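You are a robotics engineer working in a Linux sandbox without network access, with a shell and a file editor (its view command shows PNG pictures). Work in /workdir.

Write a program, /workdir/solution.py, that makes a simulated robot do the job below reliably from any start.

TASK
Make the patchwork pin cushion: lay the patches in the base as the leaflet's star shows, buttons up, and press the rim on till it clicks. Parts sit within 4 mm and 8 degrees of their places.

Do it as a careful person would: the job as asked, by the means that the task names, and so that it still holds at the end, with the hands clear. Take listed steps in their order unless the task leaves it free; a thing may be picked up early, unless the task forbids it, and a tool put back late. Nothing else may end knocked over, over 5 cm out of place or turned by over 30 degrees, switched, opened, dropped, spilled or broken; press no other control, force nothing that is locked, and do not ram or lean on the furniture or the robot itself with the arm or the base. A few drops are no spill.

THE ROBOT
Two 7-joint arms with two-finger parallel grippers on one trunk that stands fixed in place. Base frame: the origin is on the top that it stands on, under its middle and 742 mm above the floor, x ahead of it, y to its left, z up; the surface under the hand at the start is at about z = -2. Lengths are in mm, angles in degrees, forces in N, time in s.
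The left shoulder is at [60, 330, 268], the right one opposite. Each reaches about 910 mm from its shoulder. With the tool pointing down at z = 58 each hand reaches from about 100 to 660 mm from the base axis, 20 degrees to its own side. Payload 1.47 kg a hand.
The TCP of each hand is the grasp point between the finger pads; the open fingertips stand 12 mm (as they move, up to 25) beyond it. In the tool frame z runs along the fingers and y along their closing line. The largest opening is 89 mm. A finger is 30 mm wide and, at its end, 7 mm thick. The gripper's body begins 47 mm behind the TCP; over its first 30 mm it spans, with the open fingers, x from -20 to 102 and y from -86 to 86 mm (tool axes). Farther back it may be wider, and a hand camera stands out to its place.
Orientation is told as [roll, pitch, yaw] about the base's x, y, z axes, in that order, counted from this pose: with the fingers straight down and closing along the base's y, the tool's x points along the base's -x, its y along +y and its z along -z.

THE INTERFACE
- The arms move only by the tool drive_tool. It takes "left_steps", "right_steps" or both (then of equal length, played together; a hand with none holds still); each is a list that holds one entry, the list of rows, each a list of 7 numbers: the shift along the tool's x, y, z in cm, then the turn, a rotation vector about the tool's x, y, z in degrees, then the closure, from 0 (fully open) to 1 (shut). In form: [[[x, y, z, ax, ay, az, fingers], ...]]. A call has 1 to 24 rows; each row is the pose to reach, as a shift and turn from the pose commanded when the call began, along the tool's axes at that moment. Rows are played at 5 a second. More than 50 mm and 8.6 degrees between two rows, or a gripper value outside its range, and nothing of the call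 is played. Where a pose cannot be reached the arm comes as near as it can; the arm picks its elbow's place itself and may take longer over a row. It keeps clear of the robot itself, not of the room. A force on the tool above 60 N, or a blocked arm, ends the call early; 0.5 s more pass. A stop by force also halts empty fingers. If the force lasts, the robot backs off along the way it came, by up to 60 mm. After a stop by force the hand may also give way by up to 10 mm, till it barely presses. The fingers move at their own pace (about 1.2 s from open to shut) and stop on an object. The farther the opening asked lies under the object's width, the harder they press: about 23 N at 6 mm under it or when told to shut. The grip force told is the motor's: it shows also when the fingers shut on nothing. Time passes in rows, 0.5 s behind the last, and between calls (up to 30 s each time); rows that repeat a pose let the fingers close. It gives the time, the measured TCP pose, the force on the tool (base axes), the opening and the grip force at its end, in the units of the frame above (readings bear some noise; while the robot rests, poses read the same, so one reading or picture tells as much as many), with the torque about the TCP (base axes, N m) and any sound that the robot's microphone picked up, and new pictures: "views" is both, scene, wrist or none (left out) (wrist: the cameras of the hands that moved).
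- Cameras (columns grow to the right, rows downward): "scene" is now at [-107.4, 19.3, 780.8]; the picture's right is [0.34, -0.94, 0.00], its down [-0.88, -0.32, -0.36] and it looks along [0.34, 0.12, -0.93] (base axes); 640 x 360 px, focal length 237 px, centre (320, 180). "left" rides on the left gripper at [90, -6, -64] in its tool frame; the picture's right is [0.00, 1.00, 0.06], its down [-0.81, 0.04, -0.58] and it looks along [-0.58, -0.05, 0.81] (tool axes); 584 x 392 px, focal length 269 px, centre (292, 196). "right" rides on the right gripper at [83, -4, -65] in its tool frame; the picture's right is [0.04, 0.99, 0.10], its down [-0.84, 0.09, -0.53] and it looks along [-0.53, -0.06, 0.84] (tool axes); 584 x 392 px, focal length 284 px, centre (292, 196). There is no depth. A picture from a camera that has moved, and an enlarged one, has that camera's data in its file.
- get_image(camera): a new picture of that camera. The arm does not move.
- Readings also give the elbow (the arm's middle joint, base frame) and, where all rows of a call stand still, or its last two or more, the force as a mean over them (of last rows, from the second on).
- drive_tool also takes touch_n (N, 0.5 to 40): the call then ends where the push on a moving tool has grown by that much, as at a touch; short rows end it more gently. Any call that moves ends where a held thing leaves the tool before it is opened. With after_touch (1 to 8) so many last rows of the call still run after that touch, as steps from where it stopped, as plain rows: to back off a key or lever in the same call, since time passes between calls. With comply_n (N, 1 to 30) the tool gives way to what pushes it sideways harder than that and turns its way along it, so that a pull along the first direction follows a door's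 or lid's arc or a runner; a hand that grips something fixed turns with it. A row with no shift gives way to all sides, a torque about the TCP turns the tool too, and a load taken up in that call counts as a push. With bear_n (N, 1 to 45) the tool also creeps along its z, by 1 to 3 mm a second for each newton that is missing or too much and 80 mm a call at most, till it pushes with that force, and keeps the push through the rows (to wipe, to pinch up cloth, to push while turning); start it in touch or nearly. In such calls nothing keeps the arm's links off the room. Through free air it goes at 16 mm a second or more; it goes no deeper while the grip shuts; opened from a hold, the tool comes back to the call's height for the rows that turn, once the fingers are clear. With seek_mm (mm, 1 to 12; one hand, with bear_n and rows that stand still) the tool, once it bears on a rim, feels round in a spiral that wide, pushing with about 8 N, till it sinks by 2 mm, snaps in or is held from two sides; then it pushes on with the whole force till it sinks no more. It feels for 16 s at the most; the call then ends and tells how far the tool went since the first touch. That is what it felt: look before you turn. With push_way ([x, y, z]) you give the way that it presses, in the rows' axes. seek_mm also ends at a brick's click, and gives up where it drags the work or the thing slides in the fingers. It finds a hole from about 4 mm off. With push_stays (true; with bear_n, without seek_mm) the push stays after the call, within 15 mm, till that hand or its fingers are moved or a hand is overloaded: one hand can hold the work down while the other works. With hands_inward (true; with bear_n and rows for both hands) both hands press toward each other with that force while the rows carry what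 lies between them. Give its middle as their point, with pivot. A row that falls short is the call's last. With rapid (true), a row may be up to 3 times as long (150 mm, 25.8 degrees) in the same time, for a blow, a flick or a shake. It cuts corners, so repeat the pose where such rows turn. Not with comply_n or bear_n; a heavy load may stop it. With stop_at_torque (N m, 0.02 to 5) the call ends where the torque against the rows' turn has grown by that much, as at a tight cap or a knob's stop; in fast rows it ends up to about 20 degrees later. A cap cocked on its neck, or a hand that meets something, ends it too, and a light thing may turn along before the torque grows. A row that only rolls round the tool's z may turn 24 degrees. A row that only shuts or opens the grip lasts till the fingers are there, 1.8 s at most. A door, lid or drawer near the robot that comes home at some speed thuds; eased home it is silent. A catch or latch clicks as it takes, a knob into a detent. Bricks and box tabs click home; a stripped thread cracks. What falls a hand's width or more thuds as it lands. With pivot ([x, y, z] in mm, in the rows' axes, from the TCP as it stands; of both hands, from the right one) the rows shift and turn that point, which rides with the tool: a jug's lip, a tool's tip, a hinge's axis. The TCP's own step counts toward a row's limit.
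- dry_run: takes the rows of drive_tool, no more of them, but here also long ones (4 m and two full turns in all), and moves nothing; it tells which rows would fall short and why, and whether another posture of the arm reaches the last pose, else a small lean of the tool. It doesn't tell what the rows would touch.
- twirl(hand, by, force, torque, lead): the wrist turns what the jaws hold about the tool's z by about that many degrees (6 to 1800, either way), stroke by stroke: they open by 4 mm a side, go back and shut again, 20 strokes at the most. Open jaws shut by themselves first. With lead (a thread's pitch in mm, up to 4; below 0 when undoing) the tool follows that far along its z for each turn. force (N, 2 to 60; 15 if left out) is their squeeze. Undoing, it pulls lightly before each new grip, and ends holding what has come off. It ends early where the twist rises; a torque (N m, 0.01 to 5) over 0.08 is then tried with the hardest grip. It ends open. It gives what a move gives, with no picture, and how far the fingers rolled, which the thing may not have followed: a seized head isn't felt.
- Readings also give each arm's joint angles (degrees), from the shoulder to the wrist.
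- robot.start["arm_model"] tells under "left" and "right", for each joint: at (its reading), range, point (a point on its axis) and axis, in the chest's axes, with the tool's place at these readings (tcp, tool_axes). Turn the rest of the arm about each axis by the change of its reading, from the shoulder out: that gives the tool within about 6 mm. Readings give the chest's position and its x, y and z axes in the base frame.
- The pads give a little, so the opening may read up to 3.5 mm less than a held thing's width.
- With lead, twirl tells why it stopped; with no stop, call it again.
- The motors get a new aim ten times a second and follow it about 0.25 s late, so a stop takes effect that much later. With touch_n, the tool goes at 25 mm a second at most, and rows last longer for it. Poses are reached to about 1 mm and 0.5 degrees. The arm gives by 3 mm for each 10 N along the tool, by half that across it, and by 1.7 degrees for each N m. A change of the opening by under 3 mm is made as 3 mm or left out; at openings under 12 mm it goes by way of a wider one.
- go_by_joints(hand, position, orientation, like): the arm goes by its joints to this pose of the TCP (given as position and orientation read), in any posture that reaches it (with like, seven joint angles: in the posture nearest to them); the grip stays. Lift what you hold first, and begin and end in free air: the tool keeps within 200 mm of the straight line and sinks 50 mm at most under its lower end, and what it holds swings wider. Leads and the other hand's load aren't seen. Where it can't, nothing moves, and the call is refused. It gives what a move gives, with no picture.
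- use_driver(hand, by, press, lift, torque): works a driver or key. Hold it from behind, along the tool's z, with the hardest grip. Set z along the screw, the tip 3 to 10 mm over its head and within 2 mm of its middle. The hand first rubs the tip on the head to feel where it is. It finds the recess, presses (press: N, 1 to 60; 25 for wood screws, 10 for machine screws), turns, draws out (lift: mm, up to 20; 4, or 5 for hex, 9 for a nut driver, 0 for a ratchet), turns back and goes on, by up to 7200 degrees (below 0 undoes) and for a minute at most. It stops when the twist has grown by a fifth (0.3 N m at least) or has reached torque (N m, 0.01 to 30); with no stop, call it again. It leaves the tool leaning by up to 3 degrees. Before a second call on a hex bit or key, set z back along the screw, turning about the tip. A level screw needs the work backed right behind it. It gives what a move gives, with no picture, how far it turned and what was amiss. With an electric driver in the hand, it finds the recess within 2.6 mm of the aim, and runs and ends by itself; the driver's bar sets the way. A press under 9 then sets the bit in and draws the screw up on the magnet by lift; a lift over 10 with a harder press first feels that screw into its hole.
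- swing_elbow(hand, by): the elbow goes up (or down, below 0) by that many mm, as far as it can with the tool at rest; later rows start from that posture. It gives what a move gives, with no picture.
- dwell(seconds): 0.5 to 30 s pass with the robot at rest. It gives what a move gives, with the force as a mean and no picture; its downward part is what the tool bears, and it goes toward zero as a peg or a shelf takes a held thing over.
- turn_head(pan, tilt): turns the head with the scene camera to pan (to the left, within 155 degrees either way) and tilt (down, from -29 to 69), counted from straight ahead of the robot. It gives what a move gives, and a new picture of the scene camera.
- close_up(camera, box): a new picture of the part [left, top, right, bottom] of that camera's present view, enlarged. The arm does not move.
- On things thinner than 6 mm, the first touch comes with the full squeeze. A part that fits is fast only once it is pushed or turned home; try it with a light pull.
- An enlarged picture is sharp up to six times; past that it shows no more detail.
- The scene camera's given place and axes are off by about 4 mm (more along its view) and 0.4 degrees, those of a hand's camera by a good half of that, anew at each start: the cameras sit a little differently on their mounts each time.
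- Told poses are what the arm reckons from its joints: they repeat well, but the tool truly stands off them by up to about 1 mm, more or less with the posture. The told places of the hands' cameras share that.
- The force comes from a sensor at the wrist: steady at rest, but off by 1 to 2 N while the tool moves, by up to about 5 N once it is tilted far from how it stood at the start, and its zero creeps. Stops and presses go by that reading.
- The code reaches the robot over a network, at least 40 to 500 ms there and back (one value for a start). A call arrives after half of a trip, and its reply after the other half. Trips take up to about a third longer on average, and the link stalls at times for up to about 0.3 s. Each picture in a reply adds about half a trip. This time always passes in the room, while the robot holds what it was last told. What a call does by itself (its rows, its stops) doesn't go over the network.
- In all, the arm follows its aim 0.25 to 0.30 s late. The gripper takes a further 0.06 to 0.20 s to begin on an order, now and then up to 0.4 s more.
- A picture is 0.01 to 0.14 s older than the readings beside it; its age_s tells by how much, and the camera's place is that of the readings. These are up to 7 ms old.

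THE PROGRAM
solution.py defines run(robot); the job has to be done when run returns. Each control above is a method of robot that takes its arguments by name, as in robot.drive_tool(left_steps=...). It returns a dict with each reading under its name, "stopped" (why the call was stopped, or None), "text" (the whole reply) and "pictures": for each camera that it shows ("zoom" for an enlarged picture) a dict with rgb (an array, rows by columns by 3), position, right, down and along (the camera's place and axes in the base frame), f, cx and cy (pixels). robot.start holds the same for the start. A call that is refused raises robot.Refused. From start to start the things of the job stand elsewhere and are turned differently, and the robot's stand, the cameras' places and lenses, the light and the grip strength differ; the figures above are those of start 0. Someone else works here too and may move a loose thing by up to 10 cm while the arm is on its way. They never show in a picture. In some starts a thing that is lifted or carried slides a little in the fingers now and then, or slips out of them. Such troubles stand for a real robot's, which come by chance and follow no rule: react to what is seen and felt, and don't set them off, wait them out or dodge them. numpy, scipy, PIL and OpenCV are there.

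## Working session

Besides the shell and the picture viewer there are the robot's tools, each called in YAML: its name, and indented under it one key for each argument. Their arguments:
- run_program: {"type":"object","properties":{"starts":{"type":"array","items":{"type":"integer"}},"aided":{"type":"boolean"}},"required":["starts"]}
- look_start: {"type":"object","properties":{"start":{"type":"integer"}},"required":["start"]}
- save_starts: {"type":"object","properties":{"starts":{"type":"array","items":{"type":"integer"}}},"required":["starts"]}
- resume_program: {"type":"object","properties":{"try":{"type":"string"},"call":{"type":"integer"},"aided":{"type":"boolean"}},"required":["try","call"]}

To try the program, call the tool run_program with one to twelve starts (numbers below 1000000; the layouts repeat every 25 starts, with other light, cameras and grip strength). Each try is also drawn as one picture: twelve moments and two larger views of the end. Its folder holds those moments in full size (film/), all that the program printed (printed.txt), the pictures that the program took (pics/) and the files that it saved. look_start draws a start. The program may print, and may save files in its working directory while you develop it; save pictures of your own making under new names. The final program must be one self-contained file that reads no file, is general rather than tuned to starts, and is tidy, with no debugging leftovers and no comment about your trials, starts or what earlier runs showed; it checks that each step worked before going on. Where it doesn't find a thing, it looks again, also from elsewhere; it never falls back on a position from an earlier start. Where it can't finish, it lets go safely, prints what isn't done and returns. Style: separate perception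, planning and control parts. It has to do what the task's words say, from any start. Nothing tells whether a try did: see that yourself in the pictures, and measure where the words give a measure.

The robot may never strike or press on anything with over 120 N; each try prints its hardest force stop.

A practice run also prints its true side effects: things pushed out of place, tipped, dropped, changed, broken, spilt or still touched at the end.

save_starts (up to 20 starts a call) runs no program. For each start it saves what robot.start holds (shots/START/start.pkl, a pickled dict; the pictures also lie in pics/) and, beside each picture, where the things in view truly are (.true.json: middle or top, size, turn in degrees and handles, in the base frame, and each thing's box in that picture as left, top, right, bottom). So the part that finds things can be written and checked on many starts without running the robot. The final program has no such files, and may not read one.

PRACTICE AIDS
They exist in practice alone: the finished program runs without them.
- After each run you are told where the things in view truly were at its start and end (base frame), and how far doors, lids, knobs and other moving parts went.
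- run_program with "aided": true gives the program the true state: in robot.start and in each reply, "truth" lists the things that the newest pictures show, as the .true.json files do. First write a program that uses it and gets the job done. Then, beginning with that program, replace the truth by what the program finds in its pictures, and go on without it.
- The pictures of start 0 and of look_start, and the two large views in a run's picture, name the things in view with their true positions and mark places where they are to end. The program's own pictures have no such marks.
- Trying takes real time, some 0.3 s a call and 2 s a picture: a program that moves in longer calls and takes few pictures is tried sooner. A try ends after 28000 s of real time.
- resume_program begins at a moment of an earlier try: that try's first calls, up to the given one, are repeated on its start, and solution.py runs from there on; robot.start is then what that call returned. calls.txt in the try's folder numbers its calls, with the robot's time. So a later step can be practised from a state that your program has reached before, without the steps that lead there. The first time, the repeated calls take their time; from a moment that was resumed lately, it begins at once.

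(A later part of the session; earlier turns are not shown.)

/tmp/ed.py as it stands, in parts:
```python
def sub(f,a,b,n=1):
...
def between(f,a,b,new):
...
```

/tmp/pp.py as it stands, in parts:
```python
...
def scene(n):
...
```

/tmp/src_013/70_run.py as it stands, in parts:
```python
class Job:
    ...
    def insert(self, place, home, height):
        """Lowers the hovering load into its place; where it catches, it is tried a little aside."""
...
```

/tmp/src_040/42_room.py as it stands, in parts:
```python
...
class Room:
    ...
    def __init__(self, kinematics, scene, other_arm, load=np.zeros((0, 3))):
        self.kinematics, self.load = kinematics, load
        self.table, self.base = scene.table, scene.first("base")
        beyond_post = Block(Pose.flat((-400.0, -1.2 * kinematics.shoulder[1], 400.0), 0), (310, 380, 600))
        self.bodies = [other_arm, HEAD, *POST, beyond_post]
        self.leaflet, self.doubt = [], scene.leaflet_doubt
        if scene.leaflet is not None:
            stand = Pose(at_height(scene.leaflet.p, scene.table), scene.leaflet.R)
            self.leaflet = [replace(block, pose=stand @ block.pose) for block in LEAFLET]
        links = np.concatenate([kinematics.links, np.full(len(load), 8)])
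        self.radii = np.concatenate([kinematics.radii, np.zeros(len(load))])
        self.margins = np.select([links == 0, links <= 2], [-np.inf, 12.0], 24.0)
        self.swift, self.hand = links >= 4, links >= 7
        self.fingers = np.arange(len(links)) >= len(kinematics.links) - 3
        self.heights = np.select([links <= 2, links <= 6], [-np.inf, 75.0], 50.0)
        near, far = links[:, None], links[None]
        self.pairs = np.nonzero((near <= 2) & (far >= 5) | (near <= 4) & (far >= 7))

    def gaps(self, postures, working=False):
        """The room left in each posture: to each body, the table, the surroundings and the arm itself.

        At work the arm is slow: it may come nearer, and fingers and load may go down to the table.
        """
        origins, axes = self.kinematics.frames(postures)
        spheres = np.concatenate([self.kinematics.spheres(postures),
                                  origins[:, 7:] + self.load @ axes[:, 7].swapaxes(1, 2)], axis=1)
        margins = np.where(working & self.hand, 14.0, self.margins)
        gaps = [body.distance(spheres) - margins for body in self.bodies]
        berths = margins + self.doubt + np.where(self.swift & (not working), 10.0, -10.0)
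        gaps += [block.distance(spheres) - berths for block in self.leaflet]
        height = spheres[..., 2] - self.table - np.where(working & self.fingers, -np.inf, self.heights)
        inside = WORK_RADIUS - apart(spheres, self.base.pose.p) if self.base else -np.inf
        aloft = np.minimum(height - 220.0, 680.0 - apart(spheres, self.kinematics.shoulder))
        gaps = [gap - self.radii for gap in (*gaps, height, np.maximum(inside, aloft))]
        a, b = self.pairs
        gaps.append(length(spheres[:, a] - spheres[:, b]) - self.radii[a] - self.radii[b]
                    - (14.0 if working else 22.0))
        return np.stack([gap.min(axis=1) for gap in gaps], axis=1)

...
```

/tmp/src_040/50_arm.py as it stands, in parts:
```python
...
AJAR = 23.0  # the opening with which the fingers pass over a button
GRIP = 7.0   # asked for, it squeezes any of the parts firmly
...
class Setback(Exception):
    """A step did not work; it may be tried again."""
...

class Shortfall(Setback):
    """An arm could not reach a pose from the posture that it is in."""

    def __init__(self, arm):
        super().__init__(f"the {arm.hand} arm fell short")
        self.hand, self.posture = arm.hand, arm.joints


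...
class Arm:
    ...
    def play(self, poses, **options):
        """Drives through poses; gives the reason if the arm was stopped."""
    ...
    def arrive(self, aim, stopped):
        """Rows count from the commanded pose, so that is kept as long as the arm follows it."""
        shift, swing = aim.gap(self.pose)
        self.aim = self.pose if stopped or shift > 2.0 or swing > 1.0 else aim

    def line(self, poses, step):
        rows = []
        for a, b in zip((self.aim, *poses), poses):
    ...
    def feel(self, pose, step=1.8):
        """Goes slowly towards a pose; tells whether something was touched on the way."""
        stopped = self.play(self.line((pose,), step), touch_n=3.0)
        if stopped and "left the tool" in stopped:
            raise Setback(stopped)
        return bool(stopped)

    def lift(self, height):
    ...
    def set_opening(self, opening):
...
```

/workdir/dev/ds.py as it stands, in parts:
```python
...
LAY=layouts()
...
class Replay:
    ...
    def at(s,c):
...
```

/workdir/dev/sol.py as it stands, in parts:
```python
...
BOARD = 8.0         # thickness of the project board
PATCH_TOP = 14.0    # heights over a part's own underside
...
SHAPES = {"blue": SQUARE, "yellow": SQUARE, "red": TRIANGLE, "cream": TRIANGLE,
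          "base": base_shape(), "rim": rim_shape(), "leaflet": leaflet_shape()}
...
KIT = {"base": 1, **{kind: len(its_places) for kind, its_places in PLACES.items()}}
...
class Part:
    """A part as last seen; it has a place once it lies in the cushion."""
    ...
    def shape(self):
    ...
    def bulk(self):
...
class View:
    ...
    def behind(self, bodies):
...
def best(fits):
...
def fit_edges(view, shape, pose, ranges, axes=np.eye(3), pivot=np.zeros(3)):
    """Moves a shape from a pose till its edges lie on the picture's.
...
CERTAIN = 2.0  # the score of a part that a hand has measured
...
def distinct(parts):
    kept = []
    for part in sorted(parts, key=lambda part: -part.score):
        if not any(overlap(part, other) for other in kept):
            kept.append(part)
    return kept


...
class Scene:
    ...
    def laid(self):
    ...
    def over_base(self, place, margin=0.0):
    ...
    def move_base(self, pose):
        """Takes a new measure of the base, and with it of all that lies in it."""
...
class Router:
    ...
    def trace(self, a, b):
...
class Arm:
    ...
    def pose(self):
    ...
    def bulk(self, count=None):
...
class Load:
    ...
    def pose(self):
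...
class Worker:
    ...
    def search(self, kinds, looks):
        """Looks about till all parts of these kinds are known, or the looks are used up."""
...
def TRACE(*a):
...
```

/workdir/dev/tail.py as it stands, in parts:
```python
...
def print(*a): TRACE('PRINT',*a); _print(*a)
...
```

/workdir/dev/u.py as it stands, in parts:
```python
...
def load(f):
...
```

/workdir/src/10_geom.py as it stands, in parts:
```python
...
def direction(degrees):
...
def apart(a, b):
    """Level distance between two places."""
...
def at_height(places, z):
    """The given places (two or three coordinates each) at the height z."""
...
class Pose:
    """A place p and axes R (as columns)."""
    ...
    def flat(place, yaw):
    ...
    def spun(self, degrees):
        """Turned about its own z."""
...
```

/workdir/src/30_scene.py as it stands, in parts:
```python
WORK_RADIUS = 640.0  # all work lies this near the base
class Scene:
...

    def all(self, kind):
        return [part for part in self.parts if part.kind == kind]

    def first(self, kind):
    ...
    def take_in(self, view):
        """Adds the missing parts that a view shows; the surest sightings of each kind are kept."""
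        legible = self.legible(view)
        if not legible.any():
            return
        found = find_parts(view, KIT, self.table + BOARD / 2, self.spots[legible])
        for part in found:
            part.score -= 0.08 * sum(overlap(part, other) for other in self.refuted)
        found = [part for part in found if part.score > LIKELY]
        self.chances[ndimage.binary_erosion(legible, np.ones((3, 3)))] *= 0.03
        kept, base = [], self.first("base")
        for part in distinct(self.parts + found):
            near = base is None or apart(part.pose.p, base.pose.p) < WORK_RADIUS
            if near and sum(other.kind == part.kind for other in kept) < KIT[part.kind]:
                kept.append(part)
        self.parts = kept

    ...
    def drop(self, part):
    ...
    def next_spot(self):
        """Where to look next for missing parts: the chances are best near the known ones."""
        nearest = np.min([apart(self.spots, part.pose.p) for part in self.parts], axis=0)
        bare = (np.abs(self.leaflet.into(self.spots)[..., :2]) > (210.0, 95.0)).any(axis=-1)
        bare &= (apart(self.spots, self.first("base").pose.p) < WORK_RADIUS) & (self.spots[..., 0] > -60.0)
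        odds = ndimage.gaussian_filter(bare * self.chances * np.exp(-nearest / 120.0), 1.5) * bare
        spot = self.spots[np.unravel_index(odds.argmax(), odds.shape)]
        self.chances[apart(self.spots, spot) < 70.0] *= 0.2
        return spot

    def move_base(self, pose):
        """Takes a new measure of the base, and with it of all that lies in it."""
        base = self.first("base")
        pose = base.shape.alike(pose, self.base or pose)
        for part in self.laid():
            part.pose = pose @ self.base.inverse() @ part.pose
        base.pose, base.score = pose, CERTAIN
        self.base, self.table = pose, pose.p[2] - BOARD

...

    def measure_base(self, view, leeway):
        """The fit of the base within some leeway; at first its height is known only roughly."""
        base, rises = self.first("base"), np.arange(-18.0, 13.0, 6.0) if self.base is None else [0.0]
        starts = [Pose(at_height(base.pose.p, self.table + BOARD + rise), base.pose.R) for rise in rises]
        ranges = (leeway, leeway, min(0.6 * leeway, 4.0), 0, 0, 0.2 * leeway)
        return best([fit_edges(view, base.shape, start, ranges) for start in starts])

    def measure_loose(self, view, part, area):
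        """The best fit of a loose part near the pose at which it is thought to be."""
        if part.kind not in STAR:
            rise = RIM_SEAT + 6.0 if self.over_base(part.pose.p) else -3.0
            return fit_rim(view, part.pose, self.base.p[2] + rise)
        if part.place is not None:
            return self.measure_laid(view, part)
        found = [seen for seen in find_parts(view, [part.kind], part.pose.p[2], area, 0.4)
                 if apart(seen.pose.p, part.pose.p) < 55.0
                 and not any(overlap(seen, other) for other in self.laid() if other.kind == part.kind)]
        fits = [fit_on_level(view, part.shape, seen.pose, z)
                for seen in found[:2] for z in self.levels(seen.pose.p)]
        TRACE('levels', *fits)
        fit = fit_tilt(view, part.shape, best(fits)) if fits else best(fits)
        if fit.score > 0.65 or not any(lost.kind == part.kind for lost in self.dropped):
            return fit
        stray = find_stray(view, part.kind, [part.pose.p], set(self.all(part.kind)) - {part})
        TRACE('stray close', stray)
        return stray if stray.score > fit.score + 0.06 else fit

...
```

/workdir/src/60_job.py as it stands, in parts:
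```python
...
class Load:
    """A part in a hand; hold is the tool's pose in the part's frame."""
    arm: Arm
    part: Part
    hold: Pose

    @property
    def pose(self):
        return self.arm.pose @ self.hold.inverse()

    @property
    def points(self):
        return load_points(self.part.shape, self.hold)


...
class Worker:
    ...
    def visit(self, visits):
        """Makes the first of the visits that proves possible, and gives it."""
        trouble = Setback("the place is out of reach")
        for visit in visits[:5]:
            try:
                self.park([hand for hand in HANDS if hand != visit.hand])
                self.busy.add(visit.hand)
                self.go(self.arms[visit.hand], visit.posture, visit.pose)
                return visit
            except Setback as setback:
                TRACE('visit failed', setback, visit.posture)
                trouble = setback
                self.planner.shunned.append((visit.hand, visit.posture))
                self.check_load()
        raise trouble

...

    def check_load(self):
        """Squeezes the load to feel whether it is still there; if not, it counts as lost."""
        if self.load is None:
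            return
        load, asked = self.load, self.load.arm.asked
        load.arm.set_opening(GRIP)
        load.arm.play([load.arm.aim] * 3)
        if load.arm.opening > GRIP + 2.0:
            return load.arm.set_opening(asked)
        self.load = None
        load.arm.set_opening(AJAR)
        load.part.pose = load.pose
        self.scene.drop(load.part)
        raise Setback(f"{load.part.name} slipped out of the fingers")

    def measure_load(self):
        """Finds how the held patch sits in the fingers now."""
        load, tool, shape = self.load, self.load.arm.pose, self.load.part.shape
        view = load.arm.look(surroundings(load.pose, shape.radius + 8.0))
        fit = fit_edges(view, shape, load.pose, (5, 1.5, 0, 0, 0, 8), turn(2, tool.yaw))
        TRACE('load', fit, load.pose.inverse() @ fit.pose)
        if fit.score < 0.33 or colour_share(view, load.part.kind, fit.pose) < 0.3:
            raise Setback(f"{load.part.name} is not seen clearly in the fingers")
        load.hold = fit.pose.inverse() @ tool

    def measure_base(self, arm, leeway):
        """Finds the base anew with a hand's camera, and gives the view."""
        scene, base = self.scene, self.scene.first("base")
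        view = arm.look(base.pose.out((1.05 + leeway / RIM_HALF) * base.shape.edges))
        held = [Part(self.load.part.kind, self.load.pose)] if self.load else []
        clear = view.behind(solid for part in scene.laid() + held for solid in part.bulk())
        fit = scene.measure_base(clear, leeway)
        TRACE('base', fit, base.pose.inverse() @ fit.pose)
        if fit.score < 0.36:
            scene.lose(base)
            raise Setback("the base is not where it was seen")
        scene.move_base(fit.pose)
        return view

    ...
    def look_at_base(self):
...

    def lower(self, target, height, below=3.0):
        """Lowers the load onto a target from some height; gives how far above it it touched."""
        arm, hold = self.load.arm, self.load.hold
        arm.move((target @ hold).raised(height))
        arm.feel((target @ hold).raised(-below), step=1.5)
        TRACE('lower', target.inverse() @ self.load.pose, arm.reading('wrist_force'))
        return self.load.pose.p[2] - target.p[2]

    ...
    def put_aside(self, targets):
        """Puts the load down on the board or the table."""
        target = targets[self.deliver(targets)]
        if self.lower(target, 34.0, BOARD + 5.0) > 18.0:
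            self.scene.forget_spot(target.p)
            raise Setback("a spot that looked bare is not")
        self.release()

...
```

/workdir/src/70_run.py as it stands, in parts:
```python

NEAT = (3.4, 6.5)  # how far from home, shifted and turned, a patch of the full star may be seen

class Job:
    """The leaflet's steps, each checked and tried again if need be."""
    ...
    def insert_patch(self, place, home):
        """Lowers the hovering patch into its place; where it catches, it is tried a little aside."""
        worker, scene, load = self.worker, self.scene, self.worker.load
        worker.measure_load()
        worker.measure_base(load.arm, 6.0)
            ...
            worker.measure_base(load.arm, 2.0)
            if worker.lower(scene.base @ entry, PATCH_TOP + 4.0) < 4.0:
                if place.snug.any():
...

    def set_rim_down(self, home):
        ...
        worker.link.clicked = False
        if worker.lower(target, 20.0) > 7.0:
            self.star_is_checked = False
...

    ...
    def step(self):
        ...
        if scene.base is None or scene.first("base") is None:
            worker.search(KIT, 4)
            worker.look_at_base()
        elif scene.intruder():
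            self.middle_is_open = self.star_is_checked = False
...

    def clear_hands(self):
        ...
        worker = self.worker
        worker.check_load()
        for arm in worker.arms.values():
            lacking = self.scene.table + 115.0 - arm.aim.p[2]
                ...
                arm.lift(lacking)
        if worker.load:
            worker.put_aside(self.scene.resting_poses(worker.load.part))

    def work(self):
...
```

View /workdir/dev/m.png

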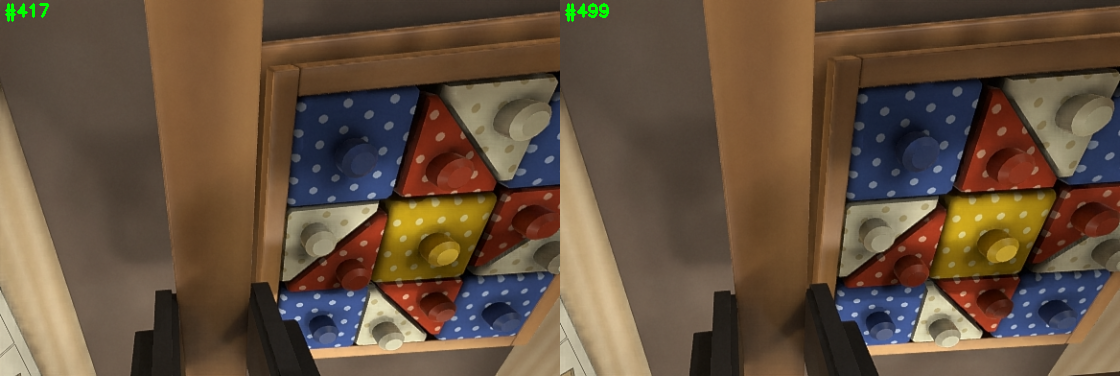

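```bash
cd /workdir && python3 - <<'E'
import sys; sys.path.insert(0,'dev')
from ed import *
between('30_scene.py','    def measure_base(','    def measure_loose','''    def measure_base(self, view, leeway):
        """The fit of the base within some leeway; at first its height is known only roughly.

        Its walls have many parallel edges, so it counts as moved only if that fits clearly better.
        """
        base, rises = self.first("base"), np.arange(-18.0, 13.0, 6.0) if self.base is None else [0.0]
        starts = [Pose(at_height(base.pose.p, self.table + BOARD + rise), base.pose.R) for rise in rises]
        ranges = (leeway, leeway, min(0.6 * leeway, 4.0), 0, 0, 0.2 * leeway)
        moved = best([fit_edges(view, base.shape, start, ranges) for start in starts])
        still = fit_edges(view, base.shape, base.pose, (2, 2, 1.2, 0, 0, 0.4))
        TRACE('bases', still, moved)
        return still if base.score == CERTAIN and still.score > moved.score - 0.07 else moved

''')
sub('70_run.py','NEAT = (3.4, 6.5)','NEAT = (3.9, 7.0)')
E
cat > /tmp/b2.py <<'E'
# replays all base measures with truth-derived occluders, noisy prior
import sys,time,re; sys.path.insert(0,'/workdir/dev')
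from ds import *
rng=np.random.default_rng(0); E=[]
for d in sorted(sum((glob.glob('/workdir/runs/'+a+'*') for a in sys.argv[1:]),[])):
    R=Replay(d[14:]); S=[l for l in R.T if ' base fit' in l]
    A=np.array([list(map(float,re.search(r'<(\S+) (\S+) (\S+) y(\S+) ',l).groups())) for l in S]); m=np.median(A,0); B=Pose.flat(m[:3],m[3])
    for l,prev in zip(S[1:],A):
        c=int(l.split()[0][1:]); arm,v,tr=R.at(c)
        if float(re.search(r' v(\S+)',l).group(1))>.5: continue
        P=[Part({'sq':'blue','tr':'red','rim':'rim'}[k],p.moved(rng.normal(0,.7,3))) for k,p in map(true_part,tr) if k in('sq','tr','rim') and apart(p.p,B.p)<100]
        v=v.behind(s for p in P for s in p.bulk())
        if apart(prev,m)>2.5: prev=m
        p=Pose.flat(prev[:3],prev[3])
        a=fit_edges(v,SHAPES['base'],p,(2,2,1.2,0,0,.4)); b=fit_edges(v,SHAPES['base'],p,(7,7,4,0,0,1.4))
        E.append((apart(a.pose.p,B.p),apart(b.pose.p,B.p),a.score,b.score))
        if apart(a.pose.p,b.pose.p)>1 or E[-1][0]>2.3: print(d[14:],c,np.round(E[-1],2))
E=np.array(E); print(len(E),E.mean(0),E[:,2].min())
E
dev/build.sh; python3 /tmp/b2.py 040 041 042
```

```text
040_start103 334 [1.2 0.2 0.7 0.5]
040_start104 280 [0.4 3.1 0.8 0.7]
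040_start112 250 [0.6 2.5 0.8 0.7]
040_start114 268 [2.7 2.9 0.7 0.7]
040_start114 274 [0.7 3.7 0.7 0.7]
040_start114 280 [0.9 3.6 0.7 0.7]
041_start117 462 [0.5 2.2 0.7 0.6]
041_start117 515 [1.  0.6 0.5 0.7]
041_start119 376 [0.7 4.5 0.8 0.7]
042_start120 141 [0.6 0.8 0.7 0.6]
459 [0.6 0.6 0.7 0.7] 0.500320615949436
```

```bash
cd /workdir && grep -B5 -A32 "STOP.*row 2 (right" runs/042_start120/trace.txt | cut -c1-150 | grep -v "laid blue"
```

```text
#230 375s load fit<363.3 107.8 67.2 y141.4 t0.4> s0.65 v0.48 <-0.2 -0.0 0.0 y-0.9 t0.0>
#231 375s base fit<305.4 109.7 -0.8 y7.2 t0.0> s0.80 v0.55 <0.4 -0.7 0.2 y-0.3 t0.0>
#233 377s load fit<362.0 108.5 28.9 y142.6 t0.1> s0.66 v0.48 <0.7 0.2 -0.0 y0.1 t0.0>
#234 377s base fit<305.6 109.5 -0.7 y7.2 t0.0> s0.80 v0.46 <0.1 -0.2 0.0 y0.0 t0.0>
#236 383s lower <0.1 -0.6 -0.9 y0.3 t0.1> [-0.7 -0.3  2. ]
#237 383s STOP drive_tool stopped in row 2 (right hand): the held thing left the tool; the commanded pose is now the measured one
#237 383s PRINT Setback: stopped in row 2 (right hand): the held thing left the tool; the commanded pose is now the measured one
#244 398s lower <-0.1 -0.3 -0.6 y0.3 t0.1> [-0.3  0.   0.9]
#248 402s levels fit<231.1 254.1 -8.7 y139.0 t0.0> s0.60 v1.00 fit<235.0 250.3 -0.7 y139.0 t0.0> s0.73 v1.00
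#248 402s plainly fit<235.0 250.3 -0.7 y139.0 t0.0> s0.73 v1.00 fit<235.3 250.0 0.3 y139.0 t0.7> s0.74 v1.00
#248 402s inspect cream <235.0 249.9 -1.6 y138.4 t0.1> fit<235.0 250.3 -0.7 y139.0 t0.0> s0.73 v1.00
#250 408s pick touch True -0.4 0.0
#252 411s gripped 12.0 1.3 <234.9 250.1 -0.7 y139.0 t0.0>
#256 416s load fit<363.4 106.9 67.2 y138.5 t0.1> s0.55 v0.54 <1.2 -0.0 0.0 y-3.6 t0.0>
#257 416s base fit<305.3 109.6 -0.9 y7.2 t0.0> s0.80 v0.50 <-0.3 0.1 -0.2 y-0.0 t0.0>
#259 418s load fit<363.1 107.7 28.9 y141.9 t0.1> s0.60 v0.54 <-0.5 0.1 0.0 y-0.0 t0.0>
#260 418s base fit<305.5 109.6 -0.8 y7.2 t0.0> s0.81 v0.45 <0.2 -0.0 0.2 y0.0 t0.0>
#262 424s lower <-0.0 -0.6 0.0 y0.2 t0.1> [-0.6 -0.4  0.8]
#263 425s slid <0.8 0.2 0.0 y-0.3 t0.1> [-1.4 -0.2  0.8]
#266 428s base fit<305.5 109.9 -0.7 y7.2 t0.0> s0.82 v0.47 <0.0 0.3 0.0 y-0.0 t0.0>
#266 428s laid cream fit<365.5 106.7 9.3 y141.2 t0.0> s0.65 v1.00 <-1.4 -0.4 0.0 y-1.0 t0.0> 100
#268 433s levels fit<342.3 259.7 -8.7 y140.1 t0.0> s0.49 v1.00 fit<338.6 263.3 -0.7 y140.3 t0.0> s0.62 v1.00
#268 433s plainly fit<338.6 263.3 -0.7 y140.3 t0.0> s0.62 v1.00 fit<338.2 263.5 -0.3 y140.0 t0.9> s0.61 v1.00
#268 433s inspect cream <341.0 264.2 3.0 y139.8 t0.0> fit<338.6 263.3 -0.7 y140.3 t0.0> s0.62 v1.00
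#270 438s pick touch True -0.3 0.0
#272 445s gripped 12.5 0.9 <338.6 263.2 -0.7 y140.3 t0.0>
#276 450s load fit<303.0 50.0 67.6 y51.3 t0.1> s0.46 v0.72 <-0.7 -0.5 0.0 y-1.0 t0.0>
#277 450s base fit<305.3 110.0 -0.8 y7.2 t0.0> s0.75 v0.37 <-0.2 0.1 -0.1 y0.0 t0.0>
#279 453s load fit<303.2 52.9 29.3 y52.2 t0.0> s0.49 v0.63 <-0.2 0.3 0.0 y0.1 t0.0>
#280 453s base fit<305.0 110.2 -0.9 y7.2 t0.0> s0.78 v0.30 <-0.2 0.2 -0.1 y-0.0 t0.0>
#282 458s lower <0.1 -0.2 -0.8 y0.0 t0.0> [-0.2 -0.7  0.9]
#283 459s slid <0.3 0.1 -0.4 y0.0 t0.0> [-0.3 -0.4  0.3]
#286 462s base fit<305.0 109.8 -1.0 y7.2 t0.0> s0.69 v0.40 <-0.1 -0.4 -0.1 y0.0 t0.0>
#286 462s laid cream fit<301.1 51.1 9.0 y52.4 t0.0> s0.67 v1.00 <-0.8 1.0 0.0 y0.2 t0.0> 100
#288 466s levels fit<454.7 185.7 -9.0 y146.0 t0.0> s0.51 v1.00 fit<450.8 188.8 -1.0 y146.3 t0.0> s0.67 v1.00 fit<471.8 210.7 -9.0 y7.2 t0.0> s0.24 v1.
#288 466s plainly fit<450.8 188.8 -1.0 y146.3 t0.0> s0.67 v1.00 fit<450.5 188.9 -0.9 y146.1 t0.7> s0.68 v1.00
#288 466s inspect cream <453.9 189.9 3.0 y146.1 t0.0> fit<450.8 188.8 -1.0 y146.3 t0.0> s0.67 v1.00
#290 471s pick touch True -0.3 0.0
```

```bash
cd /workdir && cat > /tmp/mv2.py <<'E'
import sys,time,re; sys.path.insert(0,'/workdir/dev')
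from ds import *
for d in sorted(sum((glob.glob('/workdir/runs/'+a+'*') for a in sys.argv[1:]),[])):
    s=int(d.split('start')[1]); T=[p for k,p in map(true_part,LAY[s%25]) if k in('sq','tr','rim')]
    out=[]
    for l in open(d+'/trace.txt'):
        if 'gripped' in l:
            a=np.array(re.search(r'<(\S+) (\S+) (\S+) ',l).groups(),float); m=min(apart(a,t.p) for t in T)
            if m>8: out.append((l.split()[0],a.round(),round(m)))
    print(d[14:],out)
E
python3 /tmp/mv2.py 039 040 042
```

```text
039_start100 [('#281', array([ -12., -188.,   -2.]), 10)]
039_start101 []
039_start102 [('#182', array([ 259., -269.,   -7.]), 11)]
039_start103 []
039_start104 [('#277', array([ 195., -343.,   -8.]), 8)]
039_start106 []
039_start108 [('#317', array([ 122., -214.,   -9.]), 9)]
039_start109 []
039_start110 []
039_start111 [('#141', array([ 668., -289.,   -7.]), 11)]
039_start118 []
039_start124 [('#136', array([193.,  -6., -10.]), 12), ('#298', array([ 162., -347.,  -10.]), 9)]
040_start103 [('#275', array([ -32., -217.,   -5.]), 11)]
040_start104 [('#297', array([ 195., -343.,   -8.]), 8)]
040_start105 [('#102', array([ 120., -179.,   -1.]), 40), ('#250', array([234., 395.,  -1.]), 11)]
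040_start107 [('#216', array([ 675., -120.,   -2.]), 11)]
040_start112 []
040_start113 [('#335', array([805., 230.,   0.]), 9)]
040_start114 [('#260', array([627., 221.,  -6.]), 10)]
040_start124 [('#137', array([193.,  -7., -10.]), 12), ('#283', array([ 162., -347.,  -10.]), 9), ('#375', array([762., 121., -10.]), 372)]
042_start120 [('#383', array([267.,  95.,   8.]), 133), ('#392', array([290., 147.,   8.]), 116), ('#404', array([320.,  73.,   8.]), 129), ('#478', array([308., 111.,  14.]), 155), ('#564', array([302., 110.,  14.]), 155)]
042_start121 [('#328', array([252., 141.,  12.]), 134), ('#337', array([273., 196.,  12.]), 114)]
042_start122 [('#371', array([283., 116.,  17.]), 116), ('#380', array([342., 127.,  17.]), 99), ('#389', array([332.,  87.,  17.]), 128)]
042_start123 [('#322', array([316.,  50.,   8.]), 102), ('#334', array([359., 161.,   8.]), 97), ('#343', array([336., 143.,   8.]), 117), ('#352', array([379., 108.,   8.]), 126)]
```

```bash
cd /workdir && grep -h " base fit" runs/039*/trace.txt runs/04*/trace.txt | awk '{print $9}' | sort | uniq -c | head -12; python3 - <<'E'
import sys; sys.path.insert(0,'dev')
from ed import *
sub('60_job.py','if fit.score < 0.36:','if fit.score < 0.44:')
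sub('60_job.py','''        """Puts the load down on the board or the table."""
''','''        """Puts the load down on the board or the table."""
        self.load.part.place = None
''')
sub('70_run.py','''            worker.search(KIT, 4)
            worker.look_at_base()
''','''            self.star_is_checked = not scene.laid()
            worker.search(KIT, 4)
            worker.look_at_base()
''')
E
cat > dev/ex12.py <<'E'

# shifts beliefs as if things had been moved
_fetch=Job.fetch
_st={'r':None}
def _f(self,part):
    sc=self.scene
    if _st['r'] is None:
        r=_st['r']=np.random.default_rng(int(abs(sc.base.p[0]*1000))%9973); _st['p']={*r.choice(13,2,replace=False),13}; _st['b']={r.integers(0,7),r.integers(7,14)}
    r=_st['r']; n=len(sc.laid())
    if n in _st['p']:
        _st['p'].discard(n); d=r.uniform(30,100)*direction(r.uniform(0,360))
        if not sc.over_base(part.pose.p+d,part.shape.radius): part.pose=part.pose.moved(d).spun(r.uniform(-20,20)); TRACE('SHIFT',part.kind,d)
    elif n in _st['b']:
        _st['b'].discard(n); d=r.uniform(15,100)*sc.base.R@direction(r.choice([0,90,180,270,40,200])); TRACE('SHIFT base',d)
        sc.move_base(sc.base.moved(d))
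    return _fetch(self,part)
Job.fetch=_f
E
dev/build.sh dev dev/ex12.py
```

```text
      1 s0.51
      1 s0.53
      2 s0.54
      1 s0.55
      1 s0.56
      5 s0.57
      7 s0.58
      5 s0.59
      7 s0.60
     12 s0.61
     18 s0.62
     15 s0.63
```

run_program:
  starts: [75,76,77,81]
  aided: true

```text
start 75: the program ran to its end; ended at 202 s after 95 calls; force stops 0; side effects: none; picture: runs/043_start75/film.png
truly, at the start (base frame, mm): square patch middle [403.0, 333.0, 19.0], turned -82.0 degrees; square patch middle [401.0, 418.0, 19.0], turned -83.0 degrees; square patch middle [86.0, -82.0, 11.0], turned -93.0 degrees; square patch middle [293.0, 495.0, 19.0], turned -91.0 degrees; three-cornered patch middle [201.0, 28.0, 15.0], turned -86.0 degrees; three-cornered patch middle [392.0, 505.0, 15.0], turned -91.0 degrees; three-cornered patch middle [291.0, 420.0, 15.0], turned -83.0 degrees; three-cornered patch middle [201.0, 323.0, 15.0], turned 88.0 degrees; three-cornered patch middle [-9.0, -188.0, 7.0], turned 148.0 degrees; three-cornered patch middle [307.0, 327.0, 15.0], turned 90.0 degrees; three-cornered patch middle [413.0, 243.0, 15.0], turned 96.0 degrees; cushion rim middle [360.0, -179.0, 16.0], turned -92.0 degrees; brown project board middle [308.0, 175.0, 2.0], turned -88.0 degrees; weighted cushion base middle [263.0, 174.0, 17.0], turned -88.0 degrees; pin cushion leaflet middle [602.0, 233.0, 131.0], turned -87.0 degrees
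truly, at the end (base frame, mm): square patch middle [403.0, 333.0, 19.0], turned -82.0 degrees; square patch middle [313.0, 128.0, 29.0], turned -179.0 degrees; square patch middle [215.0, 124.0, 29.0], turned -88.0 degrees; square patch middle [350.0, 256.0, 28.0], turned -88.0 degrees; three-cornered patch middle [192.0, 417.0, 15.0], turned -84.0 degrees; three-cornered patch middle [201.0, 28.0, 15.0], turned -86.0 degrees; three-cornered patch middle [392.0, 505.0, 15.0], turned -91.0 degrees; three-cornered patch middle [291.0, 420.0, 15.0], turned -83.0 degrees; three-cornered patch middle [201.0, 323.0, 15.0], turned 88.0 degrees; three-cornered patch middle [-9.0, -188.0, 7.0], turned 148.0 degrees; three-cornered patch middle [307.0, 327.0, 15.0], turned 90.0 degrees; three-cornered patch middle [413.0, 243.0, 15.0], turned 96.0 degrees; cushion rim middle [360.0, -179.0, 16.0], turned -92.0 degrees
Setback: the place is out of reach
Setback: the base is not where it was seen
Setback: the place is out of reach
Setback: the place is out of reach
Setback: the place is out of reach
Setback: the place is out of reach
Setback: the place is out of reach
Setback: the place is out of reach
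Setback: the place is out of reach
Setback: the place is out of reach
Setback: the place is out of reach
Setback: the place is out of reach
Setback: the place is out of reach
Not done: the rim has not clicked; parts not laid: 2 x blue, 4 x red, 4 x cream, 1 x yellow, 1 x rim.

start 76: the program ran to its end; ended at 281 s after 151 calls; force stops 0; side effects: none; picture: runs/043_start76/film.png
truly, at the start (base frame, mm): square patch middle [456.0, 30.0, 13.0], turned -73.0 degrees; square patch middle [224.0, 155.0, 13.0], turned -83.0 degrees; square patch middle [440.0, 114.0, 13.0], turned -74.0 degrees; square patch middle [322.0, 173.0, 13.0], turned -82.0 degrees; three-cornered patch middle [234.0, 81.0, 9.0], turned -75.0 degrees; three-cornered patch middle [303.0, -303.0, 9.0], turned -77.0 degrees; three-cornered patch middle [419.0, 198.0, 9.0], turned -82.0 degrees; three-cornered patch middle [332.0, 99.0, 9.0], turned -74.0 degrees; three-cornered patch middle [257.0, -11.0, 9.0], turned 97.0 degrees; three-cornered patch middle [328.0, -396.0, 9.0], turned 104.0 degrees; three-cornered patch middle [362.0, 9.0, 9.0], turned 99.0 degrees; three-cornered patch middle [479.0, -57.0, 9.0], turned 105.0 degrees; cushion rim middle [520.0, -388.0, 10.0], turned -70.0 degrees; pin cushion leaflet middle [660.0, 19.0, 125.0], turned -72.0 degrees; brown project board middle [386.0, -140.0, -3.0], turned -79.0 degrees; weighted cushion base middle [342.0, -149.0, 12.0], turned -79.0 degrees
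truly, at the end (base frame, mm): square patch middle [456.0, 30.0, 13.0], turned -73.0 degrees; square patch middle [285.0, -110.0, 23.0], turned -79.0 degrees; square patch middle [381.0, -91.0, 23.0], turned -79.0 degrees; square patch middle [314.0, -255.0, 18.0], turned 11.0 degrees; square patch middle [398.0, -187.0, 23.0], turned -80.0 degrees; three-cornered patch middle [234.0, 81.0, 9.0], turned -75.0 degrees; three-cornered patch middle [303.0, -303.0, 9.0], turned -77.0 degrees; three-cornered patch middle [419.0, 198.0, 9.0], turned -82.0 degrees; three-cornered patch middle [332.0, 99.0, 9.0], turned -74.0 degrees; three-cornered patch middle [257.0, -10.0, 9.0], turned 97.0 degrees; three-cornered patch middle [328.0, -396.0, 9.0], turned 104.0 degrees; three-cornered patch middle [362.0, 9.0, 9.0], turned 99.0 degrees; three-cornered patch middle [479.0, -57.0, 9.0], turned 105.0 degrees; cushion rim middle [520.0, -388.0, 10.0], turned -70.0 degrees
Setback: the base is not where it was seen
Setback: the place is out of reach
Setback: the place is out of reach
Setback: the place is out of reach
Setback: the place is out of reach
Setback: the place is out of reach
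Setback: the place is out of reach
Setback: the place is out of reach
Setback: the place is out of reach
Setback: the place is out of reach
Setback: the place is out of reach
Setback: the place is out of reach
Not done: the rim has not clicked; parts not laid: 1 x blue, 4 x red, 4 x cream, 1 x yellow, 1 x rim.

start 77: the program ran to its end; ended at 1224 s after 586 calls; force stops 0; side effects: none; picture: runs/043_start77/film.png
truly, at the start (base frame, mm): square patch middle [469.0, 128.0, 14.0], turned -43.0 degrees; square patch middle [584.0, -333.0, 14.0], turned 74.0 degrees; square patch middle [400.0, -212.0, 14.0], turned 83.0 degrees; square patch middle [864.0, 228.0, 6.0], turned -107.0 degrees; square patch middle [487.0, -312.0, 14.0], turned 75.0 degrees; three-cornered patch middle [604.0, -261.0, 10.0], turned 82.0 degrees; three-cornered patch middle [687.0, 120.0, 10.0], turned 80.0 degrees; three-cornered patch middle [258.0, -273.0, 2.0], turned 41.0 degrees; three-cornered patch middle [506.0, -240.0, 10.0], turned 83.0 degrees; three-cornered patch middle [617.0, -167.0, 10.0], turned -106.0 degrees; three-cornered patch middle [927.0, 301.0, 2.0], turned -23.0 degrees; three-cornered patch middle [513.0, -146.0, 10.0], turned -104.0 degrees; three-cornered patch middle [430.0, -39.0, 10.0], turned -98.0 degrees; cushion rim middle [515.0, 272.0, 11.0], turned -107.0 degrees; pin cushion leaflet middle [249.0, -12.0, 126.0], turned 82.0 degrees; brown project board middle [548.0, 2.0, -2.0], turned 78.0 degrees
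truly, at the end (base frame, mm): square patch middle [592.0, -7.0, 24.0], turned -103.0 degrees; square patch middle [555.0, 49.0, 24.0], turned 78.0 degrees; square patch middle [535.0, -45.0, 24.0], turned 78.0 degrees; square patch middle [651.0, 30.0, 24.0], turned 167.0 degrees; square patch middle [630.0, -65.0, 24.0], turned 78.0 degrees; three-cornered patch middle [595.0, 36.0, 20.0], turned -12.0 degrees; three-cornered patch middle [634.0, -8.0, 20.0], turned -102.0 degrees; three-cornered patch middle [590.0, -51.0, 20.0], turned 168.0 degrees; three-cornered patch middle [549.0, -5.0, 20.0], turned 78.0 degrees; three-cornered patch middle [541.0, 10.0, 20.0], turned -102.0 degrees; three-cornered patch middle [645.0, -23.0, 20.0], turned 78.0 degrees; three-cornered patch middle [575.0, -59.0, 20.0], turned -13.0 degrees; three-cornered patch middle [610.0, 44.0, 20.0], turned 169.0 degrees; cushion rim middle [593.0, -8.0, 21.0], turned -12.0 degrees
Setback: a blue patch lies otherwise than planned for
Setback: the base is not where it was seen
Setback: the place is out of reach
Setback: a red patch slipped out of the fingers
Setback: a red patch lies otherwise than planned for
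Setback: the base is not where it was seen
Setback: the place is out of reach
Setback: a cream patch slipped out of the fingers
Setback: a yellow patch lies otherwise than planned for
Setback: a cream patch is not seen in its place
Setback: a cream patch does not go into its place
Setback: the rim is not where it was seen
The pin cushion is made.

start 81: the program ran to its end; ended at 227 s after 130 calls; force stops 0; side effects: none; picture: runs/043_start81/film.png
truly, at the start (base frame, mm): square patch middle [388.0, -101.0, 15.0], turned 82.0 degrees; square patch middle [545.0, -312.0, 15.0], turned 72.0 degrees; square patch middle [367.0, -183.0, 15.0], turned 81.0 degrees; square patch middle [919.0, 184.0, 7.0], turned 160.0 degrees; square patch middle [448.0, -287.0, 15.0], turned 73.0 degrees; three-cornered patch middle [568.0, -240.0, 11.0], turned 80.0 degrees; three-cornered patch middle [668.0, 136.0, 11.0], turned 78.0 degrees; three-cornered patch middle [350.0, -268.0, 11.0], turned 73.0 degrees; three-cornered patch middle [471.0, -215.0, 11.0], turned 81.0 degrees; three-cornered patch middle [585.0, -148.0, 11.0], turned -108.0 degrees; three-cornered patch middle [853.0, 323.0, 3.0], turned 2.0 degrees; three-cornered patch middle [482.0, -121.0, 11.0], turned -106.0 degrees; three-cornered patch middle [404.0, -11.0, 11.0], turned -100.0 degrees; cushion rim middle [519.0, 305.0, 12.0], turned 77.0 degrees; pin cushion leaflet middle [225.0, 4.0, 127.0], turned 77.0 degrees; brown project board middle [524.0, 24.0, -1.0], turned 76.0 degrees
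truly, at the end (base frame, mm): square patch middle [388.0, -101.0, 15.0], turned 82.0 degrees; square patch middle [533.0, 73.0, 25.0], turned 76.0 degrees; square patch middle [508.0, -22.0, 25.0], turned 75.0 degrees; square patch middle [704.0, 29.0, 9.0], turned 166.0 degrees; square patch middle [602.0, -46.0, 25.0], turned 75.0 degrees; three-cornered patch middle [568.0, -240.0, 11.0], turned 80.0 degrees; three-cornered patch middle [668.0, 136.0, 11.0], turned 78.0 degrees; three-cornered patch middle [350.0, -268.0, 11.0], turned 73.0 degrees; three-cornered patch middle [471.0, -215.0, 11.0], turned 81.0 degrees; three-cornered patch middle [585.0, -148.0, 11.0], turned -108.0 degrees; three-cornered patch middle [853.0, 323.0, 3.0], turned 2.0 degrees; three-cornered patch middle [482.0, -121.0, 11.0], turned -106.0 degrees; three-cornered patch middle [404.0, -11.0, 11.0], turned -100.0 degrees; cushion rim middle [519.0, 305.0, 12.0], turned 77.0 degrees
Setback: a blue patch is not where it was seen
Setback: the base is not where it was seen
Setback: the place is out of reach
Setback: the place is out of reach
Setback: the place is out of reach
Setback: the place is out of reach
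Setback: the place is out of reach
Setback: the place is out of reach
Setback: the place is out of reach
Setback: the place is out of reach
Setback: the place is out of reach
Setback: the place is out of reach
Setback: the place is out of reach
Not done: the rim has not clicked; parts not laid: 1 x blue, 4 x red, 4 x cream, 1 x yellow, 1 x rim.
```

```bash
cd /workdir && grep -n "SHIFT\|PRINT" runs/043_start77/trace.txt | cut -c1-120; grep -A3 "SHIFT base" runs/043_start75/trace.txt | cut -c1-150;  grep -h -B2 "base is not" runs/043*/trace.txt | grep bases; c=$(grep -m1 "base is not" runs/043_start77/trace.txt | sed 's/#\([0-9]*\).*/\1/'); python3 /tmp/held.py 043_start77 $((c-3)) $((c+10))
```

```text
4:#20 52s SHIFT blue [-32.8 -17.1   0. ]
8:#27 66s PRINT Setback: a blue patch lies otherwise than planned for
73:#113 228s SHIFT base [-31.2  58.7   0. ]
82:#124 250s PRINT Setback: the base is not where it was seen
83:#127 257s PRINT Setback: the place is out of reach
84:#130 262s PRINT Setback: a red patch slipped out of the fingers
90:#145 303s PRINT Setback: a red patch lies otherwise than planned for
228:#313 653s SHIFT base [-54.7  11.4  -0. ]
243:#346 729s PRINT Setback: the base is not where it was seen
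244:#349 736s PRINT Setback: the place is out of reach
245:#352 741s PRINT Setback: a cream patch slipped out of the fingers
271:#400 849s SHIFT yellow [-35.5 -11.    0. ]
275:#403 854s PRINT Setback: a yellow patch lies otherwise than planned for
309:#426 893s PRINT Setback: a cream patch is not seen in its place
369:#500 1035s PRINT Setback: a cream patch does not go into its place
416:#533 1095s SHIFT rim [-42.3 -23.4   0. ]
418:#536 1103s PRINT Setback: the rim is not where it was seen
438:#586 1224s PRINT The pin cushion is made.
#66 142s SHIFT base [34.7 31.3 -0. ]
#68 148s levels fit<295.2 495.5 -1.9 y1.7 t0.0> s0.42 v1.00 fit<293.0 494.7 6.1 y-0.7 t0.0> s0.66 v1.00
#68 148s plainly fit<293.0 494.7 6.1 y-0.7 t0.0> s0.66 v1.00 fit<293.1 494.7 4.5 y-0.8 t0.7> s0.70 v1.00
#68 148s inspect blue <292.2 495.1 3.0 y-1.2 t0.0> fit<293.0 494.7 6.1 y-0.7 t0.0> s0.66 v1.00
#77 164s bases fit<297.1 204.6 6.2 y2.0 t0.0> s0.14 v0.45 fit<297.6 211.1 4.1 y1.7 t0.0> s0.16 v0.47
#131 238s bases fit<352.7 -206.5 0.6 y10.5 t0.0> s0.44 v0.39 fit<352.7 -206.5 0.6 y10.5 t0.0> s0.44 v0.39
#124 250s bases fit<561.9 52.3 0.9 y77.9 t0.0> s0.10 v0.43 fit<558.2 51.9 2.9 y78.0 t0.0> s0.10 v0.60
#346 729s bases fit<535.8 4.1 0.6 y78.0 t0.0> s0.35 v0.38 fit<538.7 3.4 0.8 y78.2 t0.0> s0.38 v0.37
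#112 191s bases fit<645.3 -7.2 2.1 y75.5 t0.0> s0.25 v0.54 fit<645.9 -7.7 1.9 y75.2 t0.0> s0.27 v0.54
121 drive l [690. 115. 110.] [  0.  -0. -55.] o 12.0 g 0.5 [688 119  78] y 80.0 t 4  
122 go_by l [521.  51. 110.] [ -0.  -0. -57.] o 12.0 g 0.4 [518  54  78] y 78.0 t 4  
125 drive l [522.  51. 110.] [ -0.  -0. -57.] o 10.3 g 12.0 [519  55  78] y 76.0 t 12  
126 drive l [522.  51. 110.] [ -0.  -0. -57.] o 10.3 g 11.7 [519  55  78] y 76.0 t 12  
127 drive l [522.  51. 110.] [ -0.  -0. -57.] o 12.4 g 0.0 [526  47  34] y 97.0 t 8  
128 drive l [522.  51. 110.] [ -0.  -0. -57.] o 6.8 g 0.1 [526  47  34] y 97.0 t 8  
129 drive l [522.  51. 110.] [ -0.  -0. -57.] o 6.8 g 0.2 [526  47  34] y 97.0 t 8  
130 drive l [522.  51. 110.] [ -0.  -0. -57.] o 22.8 g 0.0 [526  47  34] y 97.0 t 8  
131 go_by l [530. 594. 345.] [ 12.  -7. -30.] o 22.8 g 0.1 [469 128  14] y -43.0 t 0  
132 go_by l [ 33. 849. 320.] [  0. -16.   1.] o 22.8 g 0.0 [469 128  14] y -43.0 t 0  
133 turn_ r [  34. -849.  320.] [ -7. -14.  24.] o 23.2 g 0.2 [ 258 -273    2] y 41.0 t 0  
```

```bash
cd /workdir && grep -h " lower " runs/039*/trace.txt runs/04[02]*/trace.txt | awk '{printf "%.0f\n", $6}' | sort -n | uniq -c | tr '\n' ';'; python3 - <<'E'
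import sys; sys.path.insert(0,'dev')
from ed import *
sub('60_job.py','if fit.score < 0.44:','if fit.score < 0.48:')
sub('50_arm.py','''class Shortfall(Setback):''','''class Slip(Setback):
    """The robot tells that what it held has left the fingers."""


class Shortfall(Setback):''')
sub('50_arm.py','''        stopped = self.play(self.line((pose,), step), touch_n=3.0)
        if stopped and "left the tool" in stopped:
            raise Setback(stopped)
        return bool(stopped)
''','''        return bool(self.play(self.line((pose,), step), touch_n=3.0))
''')
sub('50_arm.py','''        self.aim = self.pose if stopped or shift > 2.0 or swing > 1.0 else aim
''','''        self.aim = self.pose if stopped or shift > 2.0 or swing > 1.0 else aim
        if stopped and "left the tool" in stopped:
            raise Slip(stopped)
''')
sub('60_job.py','''            except Setback as setback:
                TRACE('visit failed', setback, visit.posture)
                trouble = setback
                self.planner.shunned.append((visit.hand, visit.posture))
                self.check_load()
''','''            except Slip:
                raise
            except Setback as setback:
                TRACE('visit failed', setback, visit.posture)
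                trouble = setback
                self.planner.shunned.append((visit.hand, visit.posture))
''')
between('60_job.py','    def check_load(self):','    def measure_load','''    def check_load(self):
        """Squeezes the load to feel whether it is still there; if not, it counts as dropped."""
        load = self.load
        load.arm.set_opening(GRIP)
        load.arm.play([load.arm.aim] * 3)
        if load.arm.opening < GRIP + 2.0:
            self.load, load.part.pose = None, load.pose
            self.scene.drop(load.part)
            load.arm.set_opening(AJAR)
            raise Setback(f"{load.part.name} slipped out of the fingers")

''')
sub('70_run.py','''        worker.check_load()
''','''        if worker.load:
            worker.check_load()
''')
sub('42_room.py','''        self.table, self.base = scene.table, scene.first("base")
''','''        self.table, self.middle = scene.table, scene.middle
''')
sub('42_room.py','''        inside = WORK_RADIUS - apart(spheres, self.base.pose.p) if self.base else -np.inf
''','''        inside = -np.inf if self.middle is None else WORK_RADIUS - apart(spheres, self.middle)
''')
sub('30_scene.py','''    def all(self, kind):''','''    @property
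    def middle(self):
        """The middle of the work: where the base is or last was, if that is known."""
        base = self.first("base")
        return base.pose.p if base else self.base and self.base.p

    def all(self, kind):''')
sub('30_scene.py','''        kept, base = [], self.first("base")
        for part in distinct(self.parts + found):
            near = base is None or apart(part.pose.p, base.pose.p) < WORK_RADIUS
''','''        kept = []
        for part in distinct(self.parts + found):
            near = self.middle is None or apart(part.pose.p, self.middle) < WORK_RADIUS
''')
sub('30_scene.py','apart(self.spots, self.first("base").pose.p) < WORK_RADIUS','apart(self.spots, self.middle) < WORK_RADIUS')
sub('30_scene.py','''        base.pose, base.score = pose, CERTAIN
''','''        if base.score < CERTAIN:
            self.parts = distinct(self.parts)
        base.pose, base.score = pose, CERTAIN
''')
sub('60_job.py','def lower(self, target, height, below=3.0):','def lower(self, target, height, below=6.0):')
sub('70_run.py','if worker.lower(scene.base @ entry, PATCH_TOP + 4.0) < 4.0:','if -5.0 < worker.lower(scene.base @ entry, PATCH_TOP + 4.0) < 4.0:')
sub('70_run.py','if worker.lower(target, 20.0) > 7.0:','if worker.lower(target, 20.0, 3.0) > 7.0:')
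E
dev/build.sh dev dev/ex12.py
```

```text
     30 -2;    121 -1;    111 -0;     45 0;     25 1;      5 2;      1 3;      1 4;     10 5;      1 8;      1 9;      3 10;      1 11;      7 12;      2 15;      1 16;      2 17;      1 20;
```

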